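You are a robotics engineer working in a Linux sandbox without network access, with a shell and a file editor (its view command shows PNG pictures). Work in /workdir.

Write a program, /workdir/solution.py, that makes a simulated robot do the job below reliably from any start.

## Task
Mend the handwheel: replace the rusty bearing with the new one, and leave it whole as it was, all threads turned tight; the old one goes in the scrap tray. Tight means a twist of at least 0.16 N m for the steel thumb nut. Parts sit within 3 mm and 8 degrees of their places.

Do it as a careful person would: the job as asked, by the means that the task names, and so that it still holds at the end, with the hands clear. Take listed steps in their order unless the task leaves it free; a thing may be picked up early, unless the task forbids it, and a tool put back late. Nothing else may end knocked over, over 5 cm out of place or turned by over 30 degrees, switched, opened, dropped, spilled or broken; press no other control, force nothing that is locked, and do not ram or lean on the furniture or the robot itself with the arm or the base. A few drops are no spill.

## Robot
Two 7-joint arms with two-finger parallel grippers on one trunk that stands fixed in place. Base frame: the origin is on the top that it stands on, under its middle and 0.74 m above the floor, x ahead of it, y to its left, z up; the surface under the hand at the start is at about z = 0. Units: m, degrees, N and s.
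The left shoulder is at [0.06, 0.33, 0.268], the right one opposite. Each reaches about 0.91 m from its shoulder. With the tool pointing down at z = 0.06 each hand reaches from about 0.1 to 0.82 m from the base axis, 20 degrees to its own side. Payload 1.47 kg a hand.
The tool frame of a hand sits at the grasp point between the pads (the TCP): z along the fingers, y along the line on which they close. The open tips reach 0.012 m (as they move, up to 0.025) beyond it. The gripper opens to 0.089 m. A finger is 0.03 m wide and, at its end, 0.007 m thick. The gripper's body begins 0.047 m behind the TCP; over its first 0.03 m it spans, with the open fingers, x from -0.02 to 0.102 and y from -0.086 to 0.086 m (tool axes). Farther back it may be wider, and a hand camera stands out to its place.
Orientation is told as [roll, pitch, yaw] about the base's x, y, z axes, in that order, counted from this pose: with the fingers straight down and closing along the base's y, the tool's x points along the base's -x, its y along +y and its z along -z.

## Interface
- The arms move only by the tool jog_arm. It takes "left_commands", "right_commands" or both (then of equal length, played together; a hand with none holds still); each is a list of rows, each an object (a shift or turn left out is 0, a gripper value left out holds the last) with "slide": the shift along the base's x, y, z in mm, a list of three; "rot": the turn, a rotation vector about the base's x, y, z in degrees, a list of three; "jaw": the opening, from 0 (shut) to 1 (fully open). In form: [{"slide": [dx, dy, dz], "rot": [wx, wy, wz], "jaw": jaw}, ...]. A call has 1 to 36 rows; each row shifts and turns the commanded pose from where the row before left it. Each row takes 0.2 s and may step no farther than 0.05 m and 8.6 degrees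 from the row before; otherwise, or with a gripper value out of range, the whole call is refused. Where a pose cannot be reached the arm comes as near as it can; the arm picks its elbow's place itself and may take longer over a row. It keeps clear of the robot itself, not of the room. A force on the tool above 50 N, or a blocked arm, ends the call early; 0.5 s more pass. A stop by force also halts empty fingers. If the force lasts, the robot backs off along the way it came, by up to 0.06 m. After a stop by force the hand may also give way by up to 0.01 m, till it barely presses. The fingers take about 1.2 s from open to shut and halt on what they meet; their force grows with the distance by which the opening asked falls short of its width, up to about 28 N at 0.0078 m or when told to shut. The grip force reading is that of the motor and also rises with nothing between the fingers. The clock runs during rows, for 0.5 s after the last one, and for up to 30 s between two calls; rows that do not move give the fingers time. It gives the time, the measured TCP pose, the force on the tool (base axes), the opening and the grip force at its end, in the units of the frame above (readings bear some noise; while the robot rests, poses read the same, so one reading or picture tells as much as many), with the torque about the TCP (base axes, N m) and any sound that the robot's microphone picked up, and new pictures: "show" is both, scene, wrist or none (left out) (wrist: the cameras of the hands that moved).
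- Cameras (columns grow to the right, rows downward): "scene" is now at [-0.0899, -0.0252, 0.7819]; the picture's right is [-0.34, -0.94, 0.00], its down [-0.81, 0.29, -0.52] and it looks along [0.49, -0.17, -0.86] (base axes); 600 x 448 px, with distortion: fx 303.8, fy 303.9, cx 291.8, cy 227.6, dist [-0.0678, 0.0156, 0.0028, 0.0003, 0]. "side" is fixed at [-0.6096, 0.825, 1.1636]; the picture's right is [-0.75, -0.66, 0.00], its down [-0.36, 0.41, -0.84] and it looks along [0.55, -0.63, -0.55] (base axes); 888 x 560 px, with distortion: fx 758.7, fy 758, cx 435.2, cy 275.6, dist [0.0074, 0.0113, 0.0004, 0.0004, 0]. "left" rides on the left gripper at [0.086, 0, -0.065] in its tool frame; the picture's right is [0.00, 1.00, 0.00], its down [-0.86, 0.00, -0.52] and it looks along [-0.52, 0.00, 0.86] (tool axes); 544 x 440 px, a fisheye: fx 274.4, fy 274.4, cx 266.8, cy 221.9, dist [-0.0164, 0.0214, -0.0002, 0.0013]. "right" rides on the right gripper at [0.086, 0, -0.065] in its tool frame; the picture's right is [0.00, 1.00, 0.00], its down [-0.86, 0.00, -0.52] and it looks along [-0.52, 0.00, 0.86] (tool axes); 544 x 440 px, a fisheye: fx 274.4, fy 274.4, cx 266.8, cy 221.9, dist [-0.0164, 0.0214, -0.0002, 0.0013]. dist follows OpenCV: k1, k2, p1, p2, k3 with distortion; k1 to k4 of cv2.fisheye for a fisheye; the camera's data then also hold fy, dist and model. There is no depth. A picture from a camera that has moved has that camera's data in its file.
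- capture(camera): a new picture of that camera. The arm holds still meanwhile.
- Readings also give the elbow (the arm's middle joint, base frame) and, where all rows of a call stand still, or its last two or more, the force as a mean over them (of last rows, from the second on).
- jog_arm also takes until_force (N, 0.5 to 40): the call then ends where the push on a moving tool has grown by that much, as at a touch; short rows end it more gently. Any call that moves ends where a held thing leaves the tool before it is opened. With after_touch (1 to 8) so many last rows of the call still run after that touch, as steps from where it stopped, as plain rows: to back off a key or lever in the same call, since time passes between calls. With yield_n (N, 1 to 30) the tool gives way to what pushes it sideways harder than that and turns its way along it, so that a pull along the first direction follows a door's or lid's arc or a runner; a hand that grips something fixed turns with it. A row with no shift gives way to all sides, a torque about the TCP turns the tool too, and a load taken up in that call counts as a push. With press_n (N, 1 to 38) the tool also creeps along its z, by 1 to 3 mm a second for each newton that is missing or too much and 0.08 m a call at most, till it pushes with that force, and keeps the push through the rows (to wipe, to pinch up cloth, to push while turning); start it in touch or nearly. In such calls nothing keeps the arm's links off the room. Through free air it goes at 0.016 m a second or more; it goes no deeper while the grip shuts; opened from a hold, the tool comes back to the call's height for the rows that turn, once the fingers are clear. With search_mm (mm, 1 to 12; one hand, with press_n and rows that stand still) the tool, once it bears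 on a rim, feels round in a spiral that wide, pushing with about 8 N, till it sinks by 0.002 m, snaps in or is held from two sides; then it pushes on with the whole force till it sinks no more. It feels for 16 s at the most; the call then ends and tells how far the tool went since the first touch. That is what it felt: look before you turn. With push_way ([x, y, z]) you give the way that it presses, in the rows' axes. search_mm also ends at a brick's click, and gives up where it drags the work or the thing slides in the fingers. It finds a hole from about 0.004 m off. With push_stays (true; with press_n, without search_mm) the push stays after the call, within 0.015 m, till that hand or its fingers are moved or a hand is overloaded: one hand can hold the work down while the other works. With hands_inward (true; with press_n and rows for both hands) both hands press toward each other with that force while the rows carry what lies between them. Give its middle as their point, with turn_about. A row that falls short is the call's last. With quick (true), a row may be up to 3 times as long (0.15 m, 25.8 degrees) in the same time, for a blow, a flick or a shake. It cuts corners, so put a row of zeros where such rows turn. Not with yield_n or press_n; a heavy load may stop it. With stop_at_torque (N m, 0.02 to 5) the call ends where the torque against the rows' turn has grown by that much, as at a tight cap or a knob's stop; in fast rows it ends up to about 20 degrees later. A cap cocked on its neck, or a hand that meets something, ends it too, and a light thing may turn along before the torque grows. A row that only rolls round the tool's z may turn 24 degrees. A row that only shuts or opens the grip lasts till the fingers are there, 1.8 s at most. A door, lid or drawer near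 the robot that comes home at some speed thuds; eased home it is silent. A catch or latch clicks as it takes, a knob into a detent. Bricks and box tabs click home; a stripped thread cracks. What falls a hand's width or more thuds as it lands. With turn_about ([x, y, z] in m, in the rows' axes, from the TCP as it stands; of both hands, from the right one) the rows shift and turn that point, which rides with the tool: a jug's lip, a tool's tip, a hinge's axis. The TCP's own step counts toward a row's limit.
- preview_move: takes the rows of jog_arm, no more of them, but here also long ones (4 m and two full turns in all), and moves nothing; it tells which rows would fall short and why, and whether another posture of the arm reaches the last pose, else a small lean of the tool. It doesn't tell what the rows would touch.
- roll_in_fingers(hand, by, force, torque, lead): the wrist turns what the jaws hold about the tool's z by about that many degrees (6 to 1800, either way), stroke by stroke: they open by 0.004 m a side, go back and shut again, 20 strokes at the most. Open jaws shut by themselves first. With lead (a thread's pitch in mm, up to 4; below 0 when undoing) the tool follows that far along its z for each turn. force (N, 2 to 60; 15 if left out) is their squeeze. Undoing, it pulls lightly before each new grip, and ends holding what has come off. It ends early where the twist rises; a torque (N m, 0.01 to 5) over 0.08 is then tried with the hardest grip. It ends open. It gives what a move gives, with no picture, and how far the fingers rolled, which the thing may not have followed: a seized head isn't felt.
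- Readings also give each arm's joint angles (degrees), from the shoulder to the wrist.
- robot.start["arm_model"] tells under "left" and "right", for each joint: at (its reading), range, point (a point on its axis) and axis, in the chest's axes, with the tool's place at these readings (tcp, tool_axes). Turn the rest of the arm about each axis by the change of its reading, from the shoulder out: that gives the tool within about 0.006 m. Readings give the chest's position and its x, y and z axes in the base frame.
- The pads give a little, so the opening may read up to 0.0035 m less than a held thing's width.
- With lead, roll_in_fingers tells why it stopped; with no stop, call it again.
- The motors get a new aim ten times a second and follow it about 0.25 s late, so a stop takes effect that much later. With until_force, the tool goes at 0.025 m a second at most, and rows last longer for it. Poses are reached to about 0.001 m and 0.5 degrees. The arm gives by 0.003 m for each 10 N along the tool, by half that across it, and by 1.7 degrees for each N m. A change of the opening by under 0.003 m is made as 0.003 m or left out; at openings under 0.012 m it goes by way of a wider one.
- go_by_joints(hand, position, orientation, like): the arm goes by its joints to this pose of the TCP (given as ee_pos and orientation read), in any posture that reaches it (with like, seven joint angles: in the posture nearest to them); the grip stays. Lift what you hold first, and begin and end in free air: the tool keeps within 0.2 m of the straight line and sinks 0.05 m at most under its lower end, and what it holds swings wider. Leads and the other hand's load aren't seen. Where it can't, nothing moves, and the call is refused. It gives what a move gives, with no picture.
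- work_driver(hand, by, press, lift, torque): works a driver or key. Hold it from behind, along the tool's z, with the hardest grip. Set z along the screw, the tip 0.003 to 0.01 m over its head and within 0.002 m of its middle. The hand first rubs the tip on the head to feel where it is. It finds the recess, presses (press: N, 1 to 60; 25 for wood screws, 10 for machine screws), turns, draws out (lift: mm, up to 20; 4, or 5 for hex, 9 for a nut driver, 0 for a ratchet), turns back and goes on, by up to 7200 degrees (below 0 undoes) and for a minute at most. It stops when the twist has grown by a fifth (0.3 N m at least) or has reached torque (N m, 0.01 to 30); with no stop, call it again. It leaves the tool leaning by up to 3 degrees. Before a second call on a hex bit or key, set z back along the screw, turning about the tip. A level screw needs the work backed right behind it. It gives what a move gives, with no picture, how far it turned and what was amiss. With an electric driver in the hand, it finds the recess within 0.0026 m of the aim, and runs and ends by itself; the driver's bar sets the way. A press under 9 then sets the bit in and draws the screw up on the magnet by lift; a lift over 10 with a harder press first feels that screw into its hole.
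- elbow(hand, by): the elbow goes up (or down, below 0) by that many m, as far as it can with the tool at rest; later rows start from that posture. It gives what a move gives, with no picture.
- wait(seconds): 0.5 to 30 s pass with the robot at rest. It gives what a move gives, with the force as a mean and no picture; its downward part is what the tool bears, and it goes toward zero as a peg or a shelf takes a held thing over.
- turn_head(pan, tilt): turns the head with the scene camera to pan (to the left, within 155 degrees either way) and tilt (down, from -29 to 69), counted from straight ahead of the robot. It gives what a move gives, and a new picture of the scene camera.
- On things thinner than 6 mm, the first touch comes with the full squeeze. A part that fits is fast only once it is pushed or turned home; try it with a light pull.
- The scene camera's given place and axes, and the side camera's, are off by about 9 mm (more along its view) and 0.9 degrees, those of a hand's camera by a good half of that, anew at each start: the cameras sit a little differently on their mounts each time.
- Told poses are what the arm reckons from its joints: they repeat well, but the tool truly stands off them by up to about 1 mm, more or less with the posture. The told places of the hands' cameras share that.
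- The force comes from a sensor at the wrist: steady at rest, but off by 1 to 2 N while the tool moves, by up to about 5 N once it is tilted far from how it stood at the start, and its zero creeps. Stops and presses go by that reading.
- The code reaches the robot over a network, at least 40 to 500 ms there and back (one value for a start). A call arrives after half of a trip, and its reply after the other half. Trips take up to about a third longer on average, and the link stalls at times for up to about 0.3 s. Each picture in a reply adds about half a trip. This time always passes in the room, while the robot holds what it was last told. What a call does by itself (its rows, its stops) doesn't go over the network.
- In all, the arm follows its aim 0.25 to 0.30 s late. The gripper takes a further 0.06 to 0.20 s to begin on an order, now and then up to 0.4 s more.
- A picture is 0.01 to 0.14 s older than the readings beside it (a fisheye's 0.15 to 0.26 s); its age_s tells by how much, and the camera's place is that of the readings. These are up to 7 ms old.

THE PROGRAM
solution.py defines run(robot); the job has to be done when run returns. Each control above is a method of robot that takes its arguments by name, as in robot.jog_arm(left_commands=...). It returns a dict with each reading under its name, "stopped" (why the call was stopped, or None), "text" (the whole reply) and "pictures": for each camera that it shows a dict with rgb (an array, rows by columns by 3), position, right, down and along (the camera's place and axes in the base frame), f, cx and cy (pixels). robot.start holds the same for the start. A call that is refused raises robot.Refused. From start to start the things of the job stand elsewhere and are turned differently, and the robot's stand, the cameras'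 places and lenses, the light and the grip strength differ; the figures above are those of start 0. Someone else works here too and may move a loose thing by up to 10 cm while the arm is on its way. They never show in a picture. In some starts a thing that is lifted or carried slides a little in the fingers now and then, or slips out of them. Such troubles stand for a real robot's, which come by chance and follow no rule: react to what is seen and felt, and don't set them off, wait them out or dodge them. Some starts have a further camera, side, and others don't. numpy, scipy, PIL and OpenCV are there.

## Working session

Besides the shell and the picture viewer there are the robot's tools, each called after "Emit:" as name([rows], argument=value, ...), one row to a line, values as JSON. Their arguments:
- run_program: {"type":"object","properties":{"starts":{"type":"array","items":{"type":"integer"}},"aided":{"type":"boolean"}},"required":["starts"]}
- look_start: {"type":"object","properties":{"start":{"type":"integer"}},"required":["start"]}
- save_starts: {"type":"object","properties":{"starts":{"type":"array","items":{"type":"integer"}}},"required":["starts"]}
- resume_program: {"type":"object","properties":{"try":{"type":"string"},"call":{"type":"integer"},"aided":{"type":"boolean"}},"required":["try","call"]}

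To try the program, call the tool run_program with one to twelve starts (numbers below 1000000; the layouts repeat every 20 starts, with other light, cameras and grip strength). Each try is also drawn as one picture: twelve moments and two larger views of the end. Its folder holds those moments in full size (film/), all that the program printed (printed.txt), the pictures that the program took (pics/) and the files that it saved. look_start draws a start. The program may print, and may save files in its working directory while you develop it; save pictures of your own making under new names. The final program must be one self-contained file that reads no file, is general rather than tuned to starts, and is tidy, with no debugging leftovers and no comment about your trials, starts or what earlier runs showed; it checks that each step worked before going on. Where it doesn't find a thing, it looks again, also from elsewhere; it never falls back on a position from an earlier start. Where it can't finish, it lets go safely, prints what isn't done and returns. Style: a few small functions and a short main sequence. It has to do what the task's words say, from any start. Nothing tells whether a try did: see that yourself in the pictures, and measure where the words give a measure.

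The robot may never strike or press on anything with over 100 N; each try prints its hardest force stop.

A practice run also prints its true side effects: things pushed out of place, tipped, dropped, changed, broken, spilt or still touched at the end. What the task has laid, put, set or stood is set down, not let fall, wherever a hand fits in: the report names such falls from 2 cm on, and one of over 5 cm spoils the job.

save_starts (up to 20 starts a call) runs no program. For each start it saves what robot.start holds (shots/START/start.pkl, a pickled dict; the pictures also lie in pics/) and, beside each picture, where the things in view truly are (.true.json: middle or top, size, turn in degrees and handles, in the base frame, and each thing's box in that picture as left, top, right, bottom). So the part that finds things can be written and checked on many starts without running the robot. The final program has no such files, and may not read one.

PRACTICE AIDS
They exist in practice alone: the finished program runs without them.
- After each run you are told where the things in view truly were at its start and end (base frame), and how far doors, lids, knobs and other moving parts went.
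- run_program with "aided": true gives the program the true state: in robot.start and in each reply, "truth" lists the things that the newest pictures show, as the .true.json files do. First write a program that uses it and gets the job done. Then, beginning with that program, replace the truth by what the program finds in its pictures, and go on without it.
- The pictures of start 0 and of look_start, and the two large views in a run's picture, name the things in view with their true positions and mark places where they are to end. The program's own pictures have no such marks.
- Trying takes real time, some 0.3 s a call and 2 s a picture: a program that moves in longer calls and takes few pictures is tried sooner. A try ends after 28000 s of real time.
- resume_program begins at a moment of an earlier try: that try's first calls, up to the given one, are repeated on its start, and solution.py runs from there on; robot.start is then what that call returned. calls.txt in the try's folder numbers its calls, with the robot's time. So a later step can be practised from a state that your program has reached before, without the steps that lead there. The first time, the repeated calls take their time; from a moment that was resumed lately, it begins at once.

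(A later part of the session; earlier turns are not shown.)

```bash
cd /workdir && ls && wc -l main.py && sed -n 1,330p main.py
```

```text
ask.sh
body.py
cam.py
col.py
dev.py
ds.py
exp1.py
fk.py
ik.py
j3.py
kin.py
lg.sh
lib0.py
lib1.py
main.py
main_v013.py
main_v017.py
main_v018.py
main_v023.py
main_v033.py
mont.py
off.py
patches.pkl
pics
pr.sh
rec.py
runs
shots
slips.py
sol_keep.py
solution.py
start0
t1.py
t10.py
t11.py
t12.py
t13.py
t14.py
t15.py
t16.py
t17.py
t18.py
t19.py
t2.py
t20.py
t21.py
t22.py
t23.py
t24.py
t25.py
t26.py
t27.py
t28.py
t29.py
t3.py
t30.py
t31.py
t32.py
t33.py
t4.py
t5.py
t6.py
t7.py
t8.py
t9.py
test_askew.py
test_flip.py
test_unwind.py
v
vis.py
1021 main.py
"""Mend the handwheel: strip the spindle, scrap the rusty bearing and build it up again on the new one.

The left arm does the work by its wrist camera, with the right arm raised out of its way.
Lengths are in m, angles in degrees and places in the base frame.
"""
from contextlib import suppress
from dataclasses import dataclass, replace
from itertools import chain, product
from operator import itemgetter

import cv2
import numpy as np
from scipy.optimize import least_squares
from scipy.spatial.transform import Rotation

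UP = np.array([0.0, 0.0, 1.0])
SHOULDER = np.array([0.06, 0.33, 0.268])
RIGHT_SHOULDER = SHOULDER * [1, -1, 1]
TRAVEL = 0.21      # height of the hand at which a carried part clears the handwheel
OVERHEAD = 0.31    # height of the hand at which it clears everything on the bench
STUD_TOP = 0.138
TRAY_FLOOR = 0.004
LEAD = 0.00125     # of the nut's thread
STROKE = 220       # turn of the wrist for each grip on the nut
TIGHT = 0.25       # N m, safely over the 0.16 asked for
ROCK = -25, 65     # leans of the hand that give a part a quarter turn
SWINGS = np.arange(-135, 136, 15)    # turns of the wrist that are tried
LOOKOUTS = np.array([[0.30, 0.0], [0.30, -0.12], [0.34, 0.20], [0.20, -0.14], [0.38, 0.06], [0.42, 0.40], [0.38, -0.24]])
CELL = 0.0025
GRID = np.mgrid[-0.12:0.76:CELL, -0.55:0.55:CELL, 0:1][..., 0].transpose(1, 2, 0)

# Middle and spread of each colour: logs of red/green, blue/green and brightness, less those of the table.
TABLE = (0, 0, 0), (0.09, 0.09, 0.6)
STEEL = (0.2, 0.15, 0.85), (0.11, 0.11, 0.8)
BRASS = (0.35, -0.6, 0.5), (0.15, 0.6, 1.1)
RED = (0.8, 0.06, -0.25), (0.3, 0.14, 0.65)
BLACK = (0.19, 0.19, -0.2), (0.11, 0.13, 0.7)
RUST = (0.8, -0.37, -0.45), (0.28, 0.27, 0.7)
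OCHRE = (0.47, -0.9, 0.1), (0.13, 0.55, 0.75)


class Trouble(Exception):
    """A step did not work out."""


class Mishap(Trouble):
    """Something that is worth another try."""


class Missed(Mishap):
    """The hand did not get where it should."""


class NoRoom(Trouble):
    """The hand does not fit in."""


# ---------------------------------------------------------------- the things on the bench

def ring(radius, z=0.0, tube=0.0, n=48):
    """Outline of a circle: rows of point, tangent and the signed radius of a tube round it."""
    angle = np.linspace(0, 2 * np.pi, n, endpoint=False)
    c, s, zero = np.cos(angle), np.sin(angle), np.zeros(n)
    return np.c_[radius * c, radius * s, zero + z, -s, c, zero, zero + tube]


def line(start, end, tube=0.0, n=10):
    return np.c_[np.linspace(start, end, n), np.tile(np.subtract(end, start), (n, 1)), np.full(n, tube)]


def wheel_outline():
    spokes = [heading(turn)[:, 0] for turn in (0, 120, 240)]
    return np.vstack([piece for side in (1, -1) for piece in (
        ring(0.0622, tube=side * 0.0078),
        line([0.0622, 0, 0.03], [0.0622, 0, 0.044], side * 0.007),
        *(line(0.024 * way, 0.05 * way, side * 0.006, 6) for way in spokes))])


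def tray_outline():
    corners = np.array([[1, 1, 0], [-1, 1, 0], [-1, -1, 0], [1, -1, 0]]) * [0.055, 0.045, 0]
    return np.vstack([line(a, b, n=20)[2:-2] for a, b in zip(corners, np.roll(corners, 1, axis=0))])


@dataclass(eq=False)
class Thing:
    name: str
    colour: tuple
    face: tuple                  # inner and outer radius of its top face (the wheel: of its rim)
    radius: float
    height: float                # of that face over its foot
    seat: float = 0.0            # height of that face on the spindle
    depth: float = 0.0           # how far below that face the finger tips take it
    lean: float = 0.0            # of the hand, so that the palm stays off the spindle
    keyed: bool = False          # whether it has to go back turned as it was
    outline: np.ndarray = None   # given for things that are not round
    underside: tuple = None      # radius and level of the rim that shows upside down, if the two sides differ
    top: np.ndarray = None       # where the middle of that face was last known to be
    turn: float = 0.0
    first_turn: float = None
    mounted: bool = False
    upturned: bool = False

    def __post_init__(self):
        self.round = self.outline is None
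        self.beside = 1.08 * self.radius + 0.003                 # radius of a ring just outside it
        self.width = 2 * self.radius if self.round else 0.034    # the wheel is held by its hub,
        self.off_middle = 0.0 if self.round else 0.012           # in the gaps beside the crank's spoke

    def edges(self, eye):
        """The edges that show from this place, given in the thing's own axes."""
        if not self.round:
            return self.outline
        bore = self.face[0] - 0.0005
        foot, hole = ring(self.radius, 0.0005 - self.height), ring(bore, -self.height, n=24)
        crossing = hole[:, :2] + (eye[:2] - hole[:, :2]) * self.height / (eye[2] + self.height)
        return np.vstack([self.rims(), foot[foot[:, :2] @ eye[:2] > self.radius ** 2],
                          hole[np.linalg.norm(crossing, axis=1) < bore]])

    def rims(self):
        return np.vstack([ring(*self.underside) if self.upturned else ring(self.face[1]), ring(self.face[0], n=24)])


def make_things():
    return (
        Thing("nut", STEEL, (0.005, 0.0154), 0.016, 0.0175, 0.145, 0.0135, underside=(0.0154, -0.0055)),
        Thing("washer", BRASS, (0.0051, 0.0145), 0.015, 0.005, 0.127, 0.006),
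        Thing("wheel", RED, (0.056, 0.068), 0.07, 0.0168, 0.1128, 0.011, keyed=True, outline=wheel_outline()),
        Thing("dial", STEEL, (0.008, 0.0255), 0.029, 0.02, 0.096, 0.016, keyed=True, underside=(0.0285, 0)),
        Thing("collar", BLACK, (0.0082, 0.0145), 0.015, 0.012, 0.076, 0.0105),
        Thing("rusty bearing", RUST, (0.008, 0.0207), 0.021, 0.014, 0.064, 0.008, 30),
        Thing("new bearing", STEEL, (0.008, 0.0205), 0.021, 0.014, 0.064, 0.008, 30),
        Thing("tray", OCHRE, (0.022, 0.042), 0.068, 0.024, outline=tray_outline()))


# ---------------------------------------------------------------- seeing

def unit(v):
    return v / np.linalg.norm(v, axis=-1, keepdims=True)


def apart(a, b):
    """Level distance between places."""
    return np.linalg.norm(a[..., :2] - b[..., :2], axis=-1)


def nearest_turn(yaw, to):
    return to + (yaw - to + 180) % 360 - 180


def log_colour(rgb):
    r, g, b = np.moveaxis(np.log(rgb + 6), -1, 0)
    return np.stack([r - g, b - g, g], axis=-1)


def project(picture, mount, points):
    """Pixels of points in a fisheye picture; mount corrects the camera's place, axes and focal length."""
    told = np.array([picture[key] for key in ("right", "down", "along")])
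    local = ((points - picture["position"]) @ told.T - mount[:3]) @ Rotation.from_rotvec(mount[3:6]).as_matrix()
    r = np.hypot(local[..., 0], local[..., 1]) + 1e-9
    angle = np.arctan2(r, local[..., 2])
    scale = (1 + mount[6]) * angle / r * np.polyval([*picture["dist"][::-1], 1], angle ** 2)
    return local[..., :2] * scale[..., None] * [picture["f"], picture["fy"]] + [picture["cx"], picture["cy"]]


class View:
    """A picture of the wrist camera."""

    def __init__(self, picture, mount):
        self.picture, self.mount = picture, mount
        self.eye = picture["position"] + mount[:3] @ [picture[key] for key in ("right", "down", "along")]
        self.rgb = cv2.GaussianBlur(picture["rgb"].astype(np.float32), (0, 0), 0.7)
        lit = log_colour(self.rgb[self.rgb[..., 1] > 25])
        tint = lit[:, :2].max(axis=1)
        self.table = np.median(lit[tint <= np.percentile(tint, 25)], axis=0)

    def colours(self, points):
        pixels = project(self.picture, self.mount, points).astype(np.float32)
        return cv2.remap(self.rgb, pixels, None, cv2.INTER_LINEAR)

    def likeness(self, colour, points):
        """How well the points show this colour, from 0 to 1."""
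        off = (log_colour(self.colours(points)) - self.table - colour[0]) / colour[1]
        return np.clip(2.5 - 2 * abs(off).max(axis=-1), 0, 1)

    def shows(self, points):
        """Which points fall in the part of the picture that the black fingers leave free."""
        pixels = project(self.picture, self.mount, points)
        return (abs(pixels - [272, 120]) < [260, 120]).all(axis=-1) & (apart(pixels, np.array([272, 220])) < 300)

    def contrast(self, outline, tops, frames, pixels):
        """Mean strength of the edges along an outline, for each of several poses."""
        points = tops[:, None] + outline[:, :3] @ frames.transpose(0, 2, 1)
        rays = points - self.eye
        across = unit(np.cross(outline[:, 3:6] @ frames.transpose(0, 2, 1), rays))
        step = pixels * np.linalg.norm(rays, axis=-1, keepdims=True) / self.picture["f"]
        a, b = (self.colours(points + across * (outline[:, 6:] + side * step)) for side in (1, -1))
        return np.sqrt(np.linalg.norm(a - b, axis=-1)).mean(axis=1)

    def fit(self, thing, top, frame, spans, axes=np.eye(3), n=11):
        """Lay a thing's outline on the picture, within spans of three shifts, a pitch and a turn."""
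        steps = [np.linspace(-span, span, n if span else 1) for span in spans]
        grid, best = np.stack(np.meshgrid(*steps), axis=-1).reshape(-1, 5), np.zeros(5)
        coarse = 1.5 * max(spans[:3]) / n * self.picture["f"] / np.linalg.norm(top - self.eye)
        outline = thing.edges((self.eye - top) @ frame)
        for zoom in 0.4 ** np.arange(4):
            tries = best + zoom * grid
            frames = frame @ Rotation.from_euler("YZ", tries[:, 3:], degrees=True).as_matrix()
            scores = self.contrast(outline, top + tries[:, :3] @ axes, frames, max(1, zoom * coarse))
            best = tries[scores.argmax()]
        return top + best[:3] @ axes, best[3], best[4]

    def match(self, thing, top):
        """How well a level thing at this place explains the colours there."""
        face = np.stack([top + ring(r)[:, :3] for r in np.linspace(*thing.face, 6)[1:-1]])
        beside = ring(thing.beside)[None, :, :3]
        beside[beside @ (self.eye - top) > 0, 2] -= thing.height * thing.round
        return self.likeness(thing.colour, face).mean() - self.likeness(thing.colour, top + beside).mean()

    def locate(self, thing, top, turn):
        """Match, place and turn of a thing that lies close to the given ones."""
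        top, _, more = self.fit(thing, top, heading(turn), (0.008, 0.008, 0, 0, 0 if thing.round else 8), n=15)
        return self.match(thing, top), top, turn + more

    def side_up(self, part):
        """Whether a part close by lies upside down, and its place as such."""
        fits = []
        for upturned, weight in (False, 1), (True, 1.15):
            guess = replace(part, upturned=upturned)
            top = self.fit(guess, part.top, np.eye(3), (0.006, 0.006, 0, 0, 0))[0]
            fits.append((weight * self.contrast(guess.rims(), top[None], np.eye(3)[None], 1)[0], upturned, top))
        return max(fits, key=itemgetter(0))[1:]

    def numerals(self, dial, top):
        """The turn nearest to the dial's own at which a numeral stands on its side; there are ten all round."""
        angles = np.arctan2(*(self.eye - top)[1::-1]) + np.radians(np.arange(-54, 55))
        arc = top + dial.radius * np.c_[np.cos(angles), np.sin(angles), 0 * angles]
        shade = log_colour(self.colours(arc - np.linspace(0.011, 0.015, 5)[:, None, None] * UP))[..., 2].mean(axis=0)
        phase = np.angle(np.diff(shade, 2) * np.hanning(len(angles) - 2) @ np.exp(10j * angles[1:-1]), deg=True)
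        return nearest_turn(phase, 10 * dial.turn) / 10

    def find(self, thing, z, region):
        """Match, place and turn of what is most like a thing in a region, with its face at this height."""
        r = np.hypot(*np.mgrid[-34:35, -34:35]) * CELL
        face, beside = (thing.face[0] < r) & (r < thing.face[1]), abs(r - thing.beside) < CELL
        score = cv2.filter2D(self.likeness(thing.colour, GRID + z * UP), -1, face / face.sum() - beside / beside.sum())
        score *= disc(self.eye, 0.48) & (self.shows(GRID + z * UP) | (thing.colour is not BLACK))
        top, turn = GRID[region][score[region].argmax()] + z * UP, thing.turn
        if not thing.round:
            top = self.fit(thing, top, np.eye(3), (0.006, 0.006, 0, 0, 0))[0] if thing.keyed else top
            turn = self.fit(thing, top, np.eye(3), (0, 0, 0, 0, 180), n=121)[2]
        if thing.name == "wheel":
            crank = np.linspace([0.0622, 0, 0.015], [0.0622, 0, 0.048], 12)[None]
            turn = min(turn + np.array([0, 120, 240]), key=lambda t: self.colours(top + crank @ heading(t).T).mean())
        return self.locate(thing, top, turn)


def spot(thing, views, bare, region):
    """Strength and place of the patch of a thing's colour on the bare table that the views best agree on."""
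    patches = []
    for z in np.arange(0.005, 0.04, 0.008):
        points, votes, voters = GRID + z * UP, 0, 1
        for view in views:
            behind = view.eye + (points - view.eye) / (1 - z / view.eye[2])
            shown = view.shows(points) & bare[cells(behind)]
            votes, voters = votes + shown * view.likeness(thing.colour, points), voters + shown
        inner, outer = (cv2.GaussianBlur(votes / voters, (0, 0), size * thing.radius / CELL) for size in (0.4, 1.5))
        score = (inner - outer)[region]
        patches.append((score.max(), points[region][score.argmax()]))
    return max(patches, key=itemgetter(0))


def calibrate(views, wheel, nut):
    """The camera's mount and the spindle's place, from views of the handwheel all round."""
    marks = []
    for view in views:
        rim = view.fit(wheel, wheel.top, heading(wheel.turn), (0.014, 0.014, 0.01, 0, 0))[0]
        head = view.fit(nut, rim + (nut.seat - wheel.seat) * UP, np.eye(3), (0.003, 0.003, 0, 0, 0))[0]
        for thing, top in (wheel, rim), (nut, head):
            points = ring(thing.face[1], n=8)[:, :3] if thing is wheel else np.zeros((4, 3))
            marks.append((view.picture, points + thing.seat * UP, project(view.picture, view.mount, top + points)))

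    def misfit(x):
        off = [project(picture, x[:7], points + [*x[7:], 0]) - seen for picture, points, seen in marks]
        return np.r_[np.concatenate(off).ravel(), x[:7] / [0.004, 0.004, 0.004, 0.01, 0.01, 0.01, 0.01]]

    result = least_squares(misfit, np.r_[views[0].mount, wheel.top[:2]], x_scale=0.001, loss="soft_l1")
    return result.x[:7], np.r_[result.x[7:], 0], np.median(abs(result.fun))


# ---------------------------------------------------------------- moving

def heading(yaw):
    return Rotation.from_rotvec(np.multiply.outer(yaw, UP), degrees=True).as_matrix()


def attitude(yaw, lean):
    """Axes of the tool; a lean raises its camera."""
    return heading(yaw) @ Rotation.from_rotvec([0, lean, 0], degrees=True).as_matrix() * [-1, 1, -1]


def outward(place):
    """The yaw at which the wrist is in the middle of its range, with the hand at this place."""
    return 180 + np.degrees(np.arctan2(place[..., 1] - SHOULDER[1], place[..., 0] - SHOULDER[0]))


def strain(places, yaws, lean):
    """How awkward poses are: the wrist close to a shoulder, back by the mast or far out, twisted or folded."""
    wrists = places - 0.247 * attitude(yaws, lean)[..., 2]
    near = np.linalg.norm(wrists - SHOULDER, axis=1)
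    far = np.linalg.norm(wrists + (TRAVEL - places[:, 2:]) * UP - SHOULDER, axis=1)
    swings = np.radians(yaws - outward(places))
    return np.maximum(0, [0.1 * (0.33 - near), 0.25 - near, 0.3 * (0.28 - apart(wrists, RIGHT_SHOULDER)),
                          0.3 * (0.1 - wrists[:, 0]), far - 0.66, 0.001 * abs(swings), 0.02 * (abs(swings) - 1.9),
                          0.0004 * lean * np.cos(swings), 0.003 * (lean * np.cos(swings) - 32)]).sum(axis=0)


def tip_reach(gap):
    return np.interp(gap, [0, 0.03, 0.042, 0.058, 0.07, 0.089], [0.025, 0.0247, 0.0237, 0.0213, 0.0184, 0.012])


def rise(by):
    return {"slide": [0, 0, float(1000 * by)]}


def jaws(gap):
    return {"jaw": min(gap / 0.089, 1.0)}


def roll(by, step=22):
    n = int(np.ceil(abs(by) / step))
```

```bash
cd /workdir && sed -n 330,700p main.py
```

```text
    n = int(np.ceil(abs(by) / step))
    return [{"rot": [0, 0, float(by / n)]}] * n


def raise_right_arm(robot):
    """Stand the right arm up over its shoulder, facing straight ahead, where it is off the walls."""
    model = robot.start["arm_model"]["right"]
    joints = [0, -25, 0, 55, 0, 70, robot.start["right_joint angles"][6]]
    place, axes = np.array(model["tcp"]), np.array(model["tool_axes"])
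    for point, axis, at, joint in reversed(list(zip(model["point"], model["axis"], model["at"], joints))):
        turn = Rotation.from_rotvec(np.multiply(axis, joint - at), degrees=True)
        place, axes = turn.apply(place - point) + point, turn.apply(axes)
    angles = Rotation.from_matrix(axes.T * [-1, 1, -1]).as_euler("xyz", degrees=True)
    reply = robot.go_by_joints(hand="right", position=(place + SHOULDER[2] * UP).tolist(),
                               orientation=angles.tolist(), like=joints)
    if reply["stopped"]:
        raise Trouble(f"the right arm did not get out of the way: {reply['stopped']}")


@dataclass
class Grip:
    """How a part sits in the hand."""
    part: Thing
    point: np.ndarray    # the middle of its top face, in the tool's axes
    lean: float          # the hand's lean at which it is level
    gap: float           # the opening that the fingers need room for
    twist: float = 0.0   # its turn less the hand's yaw

    @classmethod
    def planned(cls, part, lean=0.0):
        """Leaning fingers take a part nearer to their low corner, which has to stay off the table."""
        aside = lean and np.clip(0.015 - (part.height - part.depth) / abs(np.sin(np.radians(lean))), 0, 0.012)
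        tips = np.array([-np.sign(lean) * aside, 0, tip_reach(part.width)])
        return cls(part, tips + [-part.off_middle, 0, part.depth] @ attitude(0, lean), lean, part.width + 0.012)

    def hand_for(self, top, yaw):
        return top - attitude(yaw, self.lean) @ self.point


class Hand:
    """The left hand: its readings, its moves and its camera."""

    def __init__(self, robot):
        self.robot, self.mount, self.grip, self.shunned = robot, np.zeros(7), None, []
        self.fixed = np.zeros(GRID.shape[:2])    # heights of all that stays put on the bench
        self.read(robot.start)

    def read(self, reply):
        self.joints = reply["left_joint angles"]
        self.place = np.array(reply["left_ee_pos"])
        self.tilt, self.lean, yaw = reply["left_orientation"]
        self.yaw = nearest_turn(yaw, 180 + self.joints[6] - self.joints[0] - self.joints[2])
        self.axes = Rotation.from_euler("xyz", reply["left_orientation"], degrees=True).as_matrix() * [-1, 1, -1]
        self.gap, self.torque = reply["left_finger_gap"], reply["left_moment"][2]
        if self.grip and self.gap < self.grip.part.width - 0.005:
            raise Mishap(f"the {self.part_with().name} slipped out of the fingers")
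        return reply["stopped"]

    def jog(self, rows, **options):
        """Play rows; tells whether something stopped them."""
        return any(self.read(self.robot.jog_arm(left_commands=rows[i:i + 36], **options))
                   for i in range(0, len(rows), 36))

    def rows_via(self, poses, step=0.03, angle=8):
        """Rows that lead through poses of place, yaw and lean."""
        rows, at, start = [], self.place, [self.tilt, self.lean, self.yaw]
        for place, yaw, lean in poses:
            end = np.array([0, lean, yaw])
            n = int(max(np.linalg.norm(place - at) / step, np.linalg.norm(end - start) / angle)) + 1
            way = Rotation.from_euler("xyz", np.linspace(start, end, n + 1), degrees=True)
            rows += [{"slide": (1000 * (place - at) / n).tolist(), "rot": turn.tolist()}
                     for turn in (way[1:] * way[:-1].inv()).as_rotvec(degrees=True)]
            at, start = place, end
        return rows

    def move(self, place, yaw, lean):
        """Go through free air."""
        for _ in range(2):
            stopped = self.jog(self.rows_via([(place, yaw, lean)]) + [{}])
            if not stopped and np.linalg.norm(self.place - place) < 0.004 and abs(self.yaw - yaw) < 3:
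                return
        self.shun(place, yaw)

    def shun(self, place, yaw):
        """Give up on a pose, and keep away from it from now on."""
        self.shunned.append((place, yaw))
        raise Missed(f"the hand did not get to {place.round(3)}")

    def has_room(self, poses):
        """Whether a way through these poses keeps clear of all that a higher one would clear."""
        ends = np.array([np.r_[pose] for pose in poses])
        steps = np.linspace(ends[:-1], ends[1:], 20).reshape(-1, 5)
        points = np.array([step[:3] + hand_points(0.07) @ attitude(*step[3:]).T for step in steps])
        return room(self.fixed * (self.fixed < OVERHEAD), points).min() > 0.01

    def route(self, place, yaw, lean):
        """Poses that lead up, across and down to a place, if need be turning at the open middle of the bench.

        Empty if the arm cannot follow any such way.
        """
        for z, direct in product(sorted((TRAVEL, OVERHEAD), key=lambda z: abs(z - place[2])), (True, False)):
            via = [] if direct else [(np.r_[LOOKOUTS[0], z], self.yaw, self.lean), (np.r_[LOOKOUTS[0], z], yaw, lean)]
            poses = [(np.r_[self.place[:2], z], self.yaw, self.lean), *via, (np.r_[place[:2], z], yaw, lean)]
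            if z >= OVERHEAD or self.has_room(poses):
                poses = poses[int(abs(self.place[2] - z) < 0.005):] + [(place, yaw, lean)] * int(abs(place[2] - z) > 0.005)
                if "every row is in reach" in self.robot.preview_move(left_commands=self.rows_via(poses, 0.1, 30))["text"]:
                    return poses
        return []

    def travel(self, place, yaw, lean, z=TRAVEL):
        """Go over a place, and bring the elbow up again if it has swung out."""
        poses = self.route(np.r_[place[:2], z], yaw, lean)
        if not poses:
            raise NoRoom(f"the arm finds no way to {place.round(3)}")
        for pose in poses:
            self.move(*pose)
        if abs(self.joints[2]) > 36:
            self.read(self.robot.elbow(hand="left", by=0.2))

    def unwind(self):
        """If the upper arm has rolled over or the wrist has folded back, go to the usual posture, high up."""
        for place in [0.3, 0.0, 0.4], [0.33, 0.2, 0.4], [0.33, -0.12, 0.4]:
            if abs(self.joints[2]) < 90 and self.joints[5] > 0:
                return
            yaw = outward(np.array(place))
            self.jog([rise((0.36 - self.place[2]) / 10)] * 10)
            with suppress(self.robot.Refused):
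                self.read(self.robot.go_by_joints(hand="left", position=place, orientation=[0, 0, yaw],
                                                  like=[180 - yaw, 0, 0, 95, 0, 85, 0]))

    def feel(self, place, force, step=0.003):
        """Go slowly, keeping the hand's attitude; tells whether it touched something first."""
        n = int(np.linalg.norm(place - self.place) / step) + 1
        return self.jog([{"slide": (1000 * (place - self.place) / n).tolist()}] * n, until_force=force)

    def look(self):
        return View(self.robot.capture(camera="left")["pictures"]["left"], self.mount)

    def hold(self, part):
        """Shut the fingers on a part and note how it sits in them."""
        self.jog([jaws(0)])
        if abs(self.gap - part.width) > 0.003:
            raise Missed(f"the fingers missed the {part.name}")
        point = (part.top - self.place) @ self.axes * [1, 0, 1]
        self.grip = Grip(part, point, self.lean, part.width + 0.012, part.turn - self.yaw)

    def held_top(self):
        return self.place + self.axes @ self.grip.point

    def check_grip(self):
        """See how the part sits in the fingers now, as it may have slid down or sagged."""
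        view, grip = self.look(), self.grip
        spans = (0.003 if grip.lean > 15 else 0, 0, 0.008, 0 if grip.part.round else 10, 0)
        frame = self.axes @ attitude(0, grip.lean).T
        top, pitch, _ = view.fit(grip.part, self.held_top(), frame, spans, frame.T)
        grip.point = (top - self.place) @ self.axes
        grip.lean -= pitch if abs(pitch) > 2 else 0
        return view

    def part_with(self):
        """Note where and how the part leaves the hand."""
        part = self.grip.part
        part.top, part.turn, self.grip = self.held_top(), self.yaw + self.grip.twist, None
        return part

    def let_go(self):
        """Open the fingers and rise off the part."""
        self.jog([jaws(self.part_with().width + 0.012)])
        self.move(np.r_[self.place[:2], TRAVEL], self.yaw, self.lean)


# ---------------------------------------------------------------- room on the bench

def cells(points):
    """Indices of the grid's cells under points."""
    index = np.clip(np.rint((points - GRID[0, 0])[..., :2] / CELL), 0, np.subtract(GRID.shape[:2], 1)).astype(int)
    return index[..., 0], index[..., 1]


def disc(middle, radius):
    return apart(GRID, middle) < radius


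def box(middle, turn, half):
    return np.all(abs((GRID[..., :2] - middle[:2]) @ heading(turn)[:2, :2]) < half, axis=-1)


def fixed_heights(views, axis, loose):
    """Heights of all that stays put: what hides the table rises like a leaning leaflet, or as a wall if right across."""
    covered = np.array([view.likeness(TABLE, GRID) < 0.2 for view in views])
    shown = np.array([view.shows(GRID) for view in views]) & ~disc(axis, 0.12)
    hidden = covered.all(axis=0) | ((covered & shown).sum(axis=0) > 0.6 * shown.sum(axis=0))
    hidden = cv2.medianBlur(hidden.astype(np.uint8), 5).astype(bool)
    for thing in loose:
        hidden &= ~disc(thing.top, thing.radius + 0.012)
    hidden &= ~box([-0.02, 0], 0, [0.1, 0.06])
    stand = hidden & disc(axis, 0.1)
    run = (hidden & ~stand).astype(float)
    for i in range(1, len(run)):
        run[i] *= run[i - 1] + 1
    heights = np.where(run > 0, np.minimum(0.03 + 2.8 * CELL * run, 0.265), 0.015 * stand)
    heights[(hidden.mean(axis=1) > 0.95) & (GRID[:, 0, 0] > axis[0])] = 0.4
    return np.max([heights, 0.1 * box([-0.025, 0], 0, [0.1, 0.045]), 0.4 * box([-0.06, 0], 0, [0.07, 0.02])], axis=0)


def hand_points(gap):
    """Points on the outside of the open hand, in the tool's axes."""
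    layers = [(0.015, gap / 2 + 0.007, tip_reach(gap)), (0.015, gap / 2 + 0.013, 0), (0.015, gap / 2 + 0.03, -0.025),
              (0.02, gap / 2 + 0.042, -0.047)]
    fingers = [(i * x, j * y, z) for x, y, z in layers for i in (-1, 0, 1) for j in (-1, 1)]
    camera = [(x, y, z) for x in (0.04, 0.07, 0.102) for y in (-0.025, 0.025) for z in (-0.047, -0.08)]
    return np.vstack([fingers, camera, *(ring(0.05, z, n=12)[:, :3] for z in np.linspace(-0.08, -0.28, 5))])


def room(heights, points):
    """Level distance from each point to the nearest thing that reaches up to it."""
    levels = np.stack([cv2.distanceTransform((heights <= z).astype(np.uint8), cv2.DIST_L2, 5)
                       for z in np.arange(0, 0.3, 0.01)])
    level = np.clip((points[..., 2] - 0.003) / 0.01, 0, len(levels) - 1).astype(int)
    return CELL * levels[(level, *cells(points))]


# ---------------------------------------------------------------- the job

class Job:
    def __init__(self, robot):
        self.hand = Hand(robot)
        self.things = make_things()
        self.nut, self.washer, self.wheel, self.dial, self.collar, self.rusty, self.new, self.tray = self.things
        self.axis = None
        self.open = None     # where parts are looked for: the farther out, the wider a berth other things get
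        self.vacant = []     # places where a lost part has been looked for from close by

    def lookouts(self, place):
        """Views of the bench from one lookout after another, the nearest to a place first."""
        for swing in -90, 90:
            for lookout in LOOKOUTS[np.argsort(apart(LOOKOUTS, place))]:
                with suppress(NoRoom):
                    self.hand.travel(lookout, outward(lookout) + swing, 25, OVERHEAD)
                    yield self.hand.look()

    def search(self, thing, z=None, views=()):
        """Find a thing in the given views or from the lookouts; a part that does not lie flat is freed."""
        for _ in range(4):
            last, seen = LOOKOUTS[0] if thing.top is None else thing.top, []
            if thing.top is None or thing is self.tray:
                region = disc(last, 0.45)
            else:
                region = room(self.heights(thing, True) + ~self.open, GRID) > min(thing.radius, 0.02) - 0.005
                for place in self.vacant:
                    region &= ~disc(place, 0.025)
            for group in chain([views] if views else [], ([view] for view in self.lookouts(last))):
                match, top, turn = max((view.find(thing, z or thing.height, region) for view in group), key=itemgetter(0))
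                if match > 0.65:
                    thing.top, thing.turn = top, turn
                    return
                seen += group
            if not (thing.round and seen and self.lies_askew(thing, seen)):
                break
            self.free(thing)
            views = ()
        raise Trouble(f"the {thing.name} is nowhere to be seen")

    def lies_askew(self, part, views):
        """Look over the patches of the part's colour in these views; tells whether one of them is the part."""
        taken = ~self.open | (self.hand.fixed > 0) | (GRID[..., 0] < -0.03)
        for other in self.things:
            if other is not part and (other.round or other is self.tray and part is self.washer):
                taken |= disc(other.top, other.radius)
        bare = room(taken, GRID) > 0.008
        unchecked = bare & disc(part.top, 0.5)
        for _ in range(5):
            top, close = spot(part, views, bare, unchecked)[1], []
            unchecked &= ~disc(top, 0.05)
            with suppress(NoRoom):
                for swing in -100, 0, 100:
                    self.hand.travel(top, outward(top) + swing, 0, OVERHEAD)
                    close.append(self.hand.look())
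                strength, top = spot(part, close, bare, bare & disc(top, 0.04))
                if strength > 0.25:
                    part.top = top
                    return True
        return False

    def free(self, part):
        """Get a loose part into the open: take the wheel away if it is in the way, or else drag the part."""
        wheel, self.vacant = self.wheel, []
        if apart(part.top, wheel.top) > wheel.radius + (0.05 if wheel.mounted else part.radius):
            return self.drag(part)
        if not wheel.mounted:
            return self.carry(wheel, self.park)
        above = [other for other in (self.washer, wheel) if other.mounted]
        for other in above:
            self.carry(other, self.park)
        self.search(part)
        self.carry(part, self.park)
        for other in reversed(above):
            self.carry(other, self.mount)

    def drag(self, part):
        """Draw a part a short way into the open, under the tips of the shut fingers."""
        hand, start = self.hand, np.r_[part.top[:2], 0]
        around = disc(start, 0.04) & ~disc(start, 0.035)
        way = unit(GRID[around][room(self.heights(part, False), GRID[around]).argmax()] - start)
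        start, grip = start - 0.4 * part.radius * way, Grip(part, tip_reach(0) * UP, 0, 0)
        yaw = self.plan(grip, start + 0.04 * UP, np.degrees(np.arctan2(way[1], way[0])) + np.array([90, 270]))[1]
        hand.travel(start, yaw, 0)
        hand.jog([jaws(0)])
        hand.move(grip.hand_for(start + 0.07 * UP, yaw), yaw, 0)
        hand.feel(grip.hand_for(start, yaw), 2, 0.002)
        hand.jog([{"slide": (4 * way).tolist()}] * 11, press_n=3)
        hand.move(np.r_[hand.place[:2], TRAVEL], yaw, 0)
        hand.jog([jaws(part.width + 0.016)])

    def sight(self, thing):
        """See a loose thing from where the hand is; gives the view if it still was about where it had been."""
        view, was = self.hand.look(), thing.top
        match, top, turn = view.locate(thing, was, thing.turn)
        if match > (0.7 if thing.round else 0.55):
            thing.top, thing.turn, self.vacant = top, turn, []
            return view
        self.search(thing, views=[view])
        self.vacant.append(was)

    def see_on_spindle(self, wheel):
        """Look for the wheel along the spindle and note how it sits; tells whether it is there."""
        self.hand.travel(self.axis, outward(self.axis) - 90, 0)
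        view = self.hand.look()
        tops = self.axis + np.arange(wheel.seat, STUD_TOP + wheel.height, 0.002)[:, None] * UP
        top = max(tops, key=lambda top: view.match(wheel, top))
        top, _, turn = view.fit(wheel, top, heading(wheel.first_turn), (0, 0, 0.005, 0, 45), n=31)
        if view.match(wheel, top) < 0.6:
            return False
        wheel.top = self.axis + (wheel.seat if top[2] < wheel.seat + 0.004 else top[2]) * UP
        wheel.turn = wheel.first_turn + turn
        return True

    def feel_on_spindle(self, part):
        """Feel for a round part from above with narrow fingers and note how it sits; tells whether it is there."""
        hand, grip, seat = self.hand, Grip.planned(part, part.lean), self.axis + part.seat * UP
        yaw = self.plan(grip, seat, on_spindle=True)[1]
        place = grip.hand_for(seat, yaw)
        place[2] = part.seat - (hand_points(0.022) @ attitude(yaw, grip.lean).T)[:, 2].min()
        hand.travel(place, yaw, grip.lean)
        hand.jog([jaws(0.022)])
        there = hand.feel(place - 0.004 * UP, 3)
        if there:
            part.top = seat + (hand.place[2] - place[2]) * (hand.place[2] > place[2] + 0.002) * UP
        hand.move(np.r_[place[:2], TRAVEL], yaw, grip.lean)
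        return there

    def survey(self):
        """Find the handwheel, calibrate the camera on it and map the bench."""
        hand, wheel, pictures = self.hand, self.wheel, []
        hand.jog([jaws(0.089)])
        self.search(wheel, wheel.seat)
        for z, swing in (OVERHEAD, -120), (OVERHEAD, -40), (OVERHEAD, 40), (OVERHEAD, 120), (0.2, 110), (0.2, 0), (0.2, -110):
            hand.move(np.r_[wheel.top[:2], z], outward(wheel.top) + swing, 0)
            pictures.append(hand.look().picture)
        for _ in range(2):
            hand.mount, self.axis, misfit = calibrate([View(p, hand.mount) for p in pictures], wheel, self.nut)
            for part in self.things[:6]:
                part.top, part.mounted = self.axis + part.seat * UP, True
        views = [View(picture, hand.mount) for picture in pictures]
        match, _, wheel.turn = views[-2].locate(wheel, wheel.top, wheel.turn)
        if misfit > 1.5 or match < 0.55:
            raise Trouble("the views of the handwheel do not agree")
        wheel.first_turn = wheel.turn
        self.search(self.tray, views=views[:4])
        self.search(self.new, views=views[:4])
        hand.fixed = fixed_heights(views, self.axis, (self.tray, self.new))
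```

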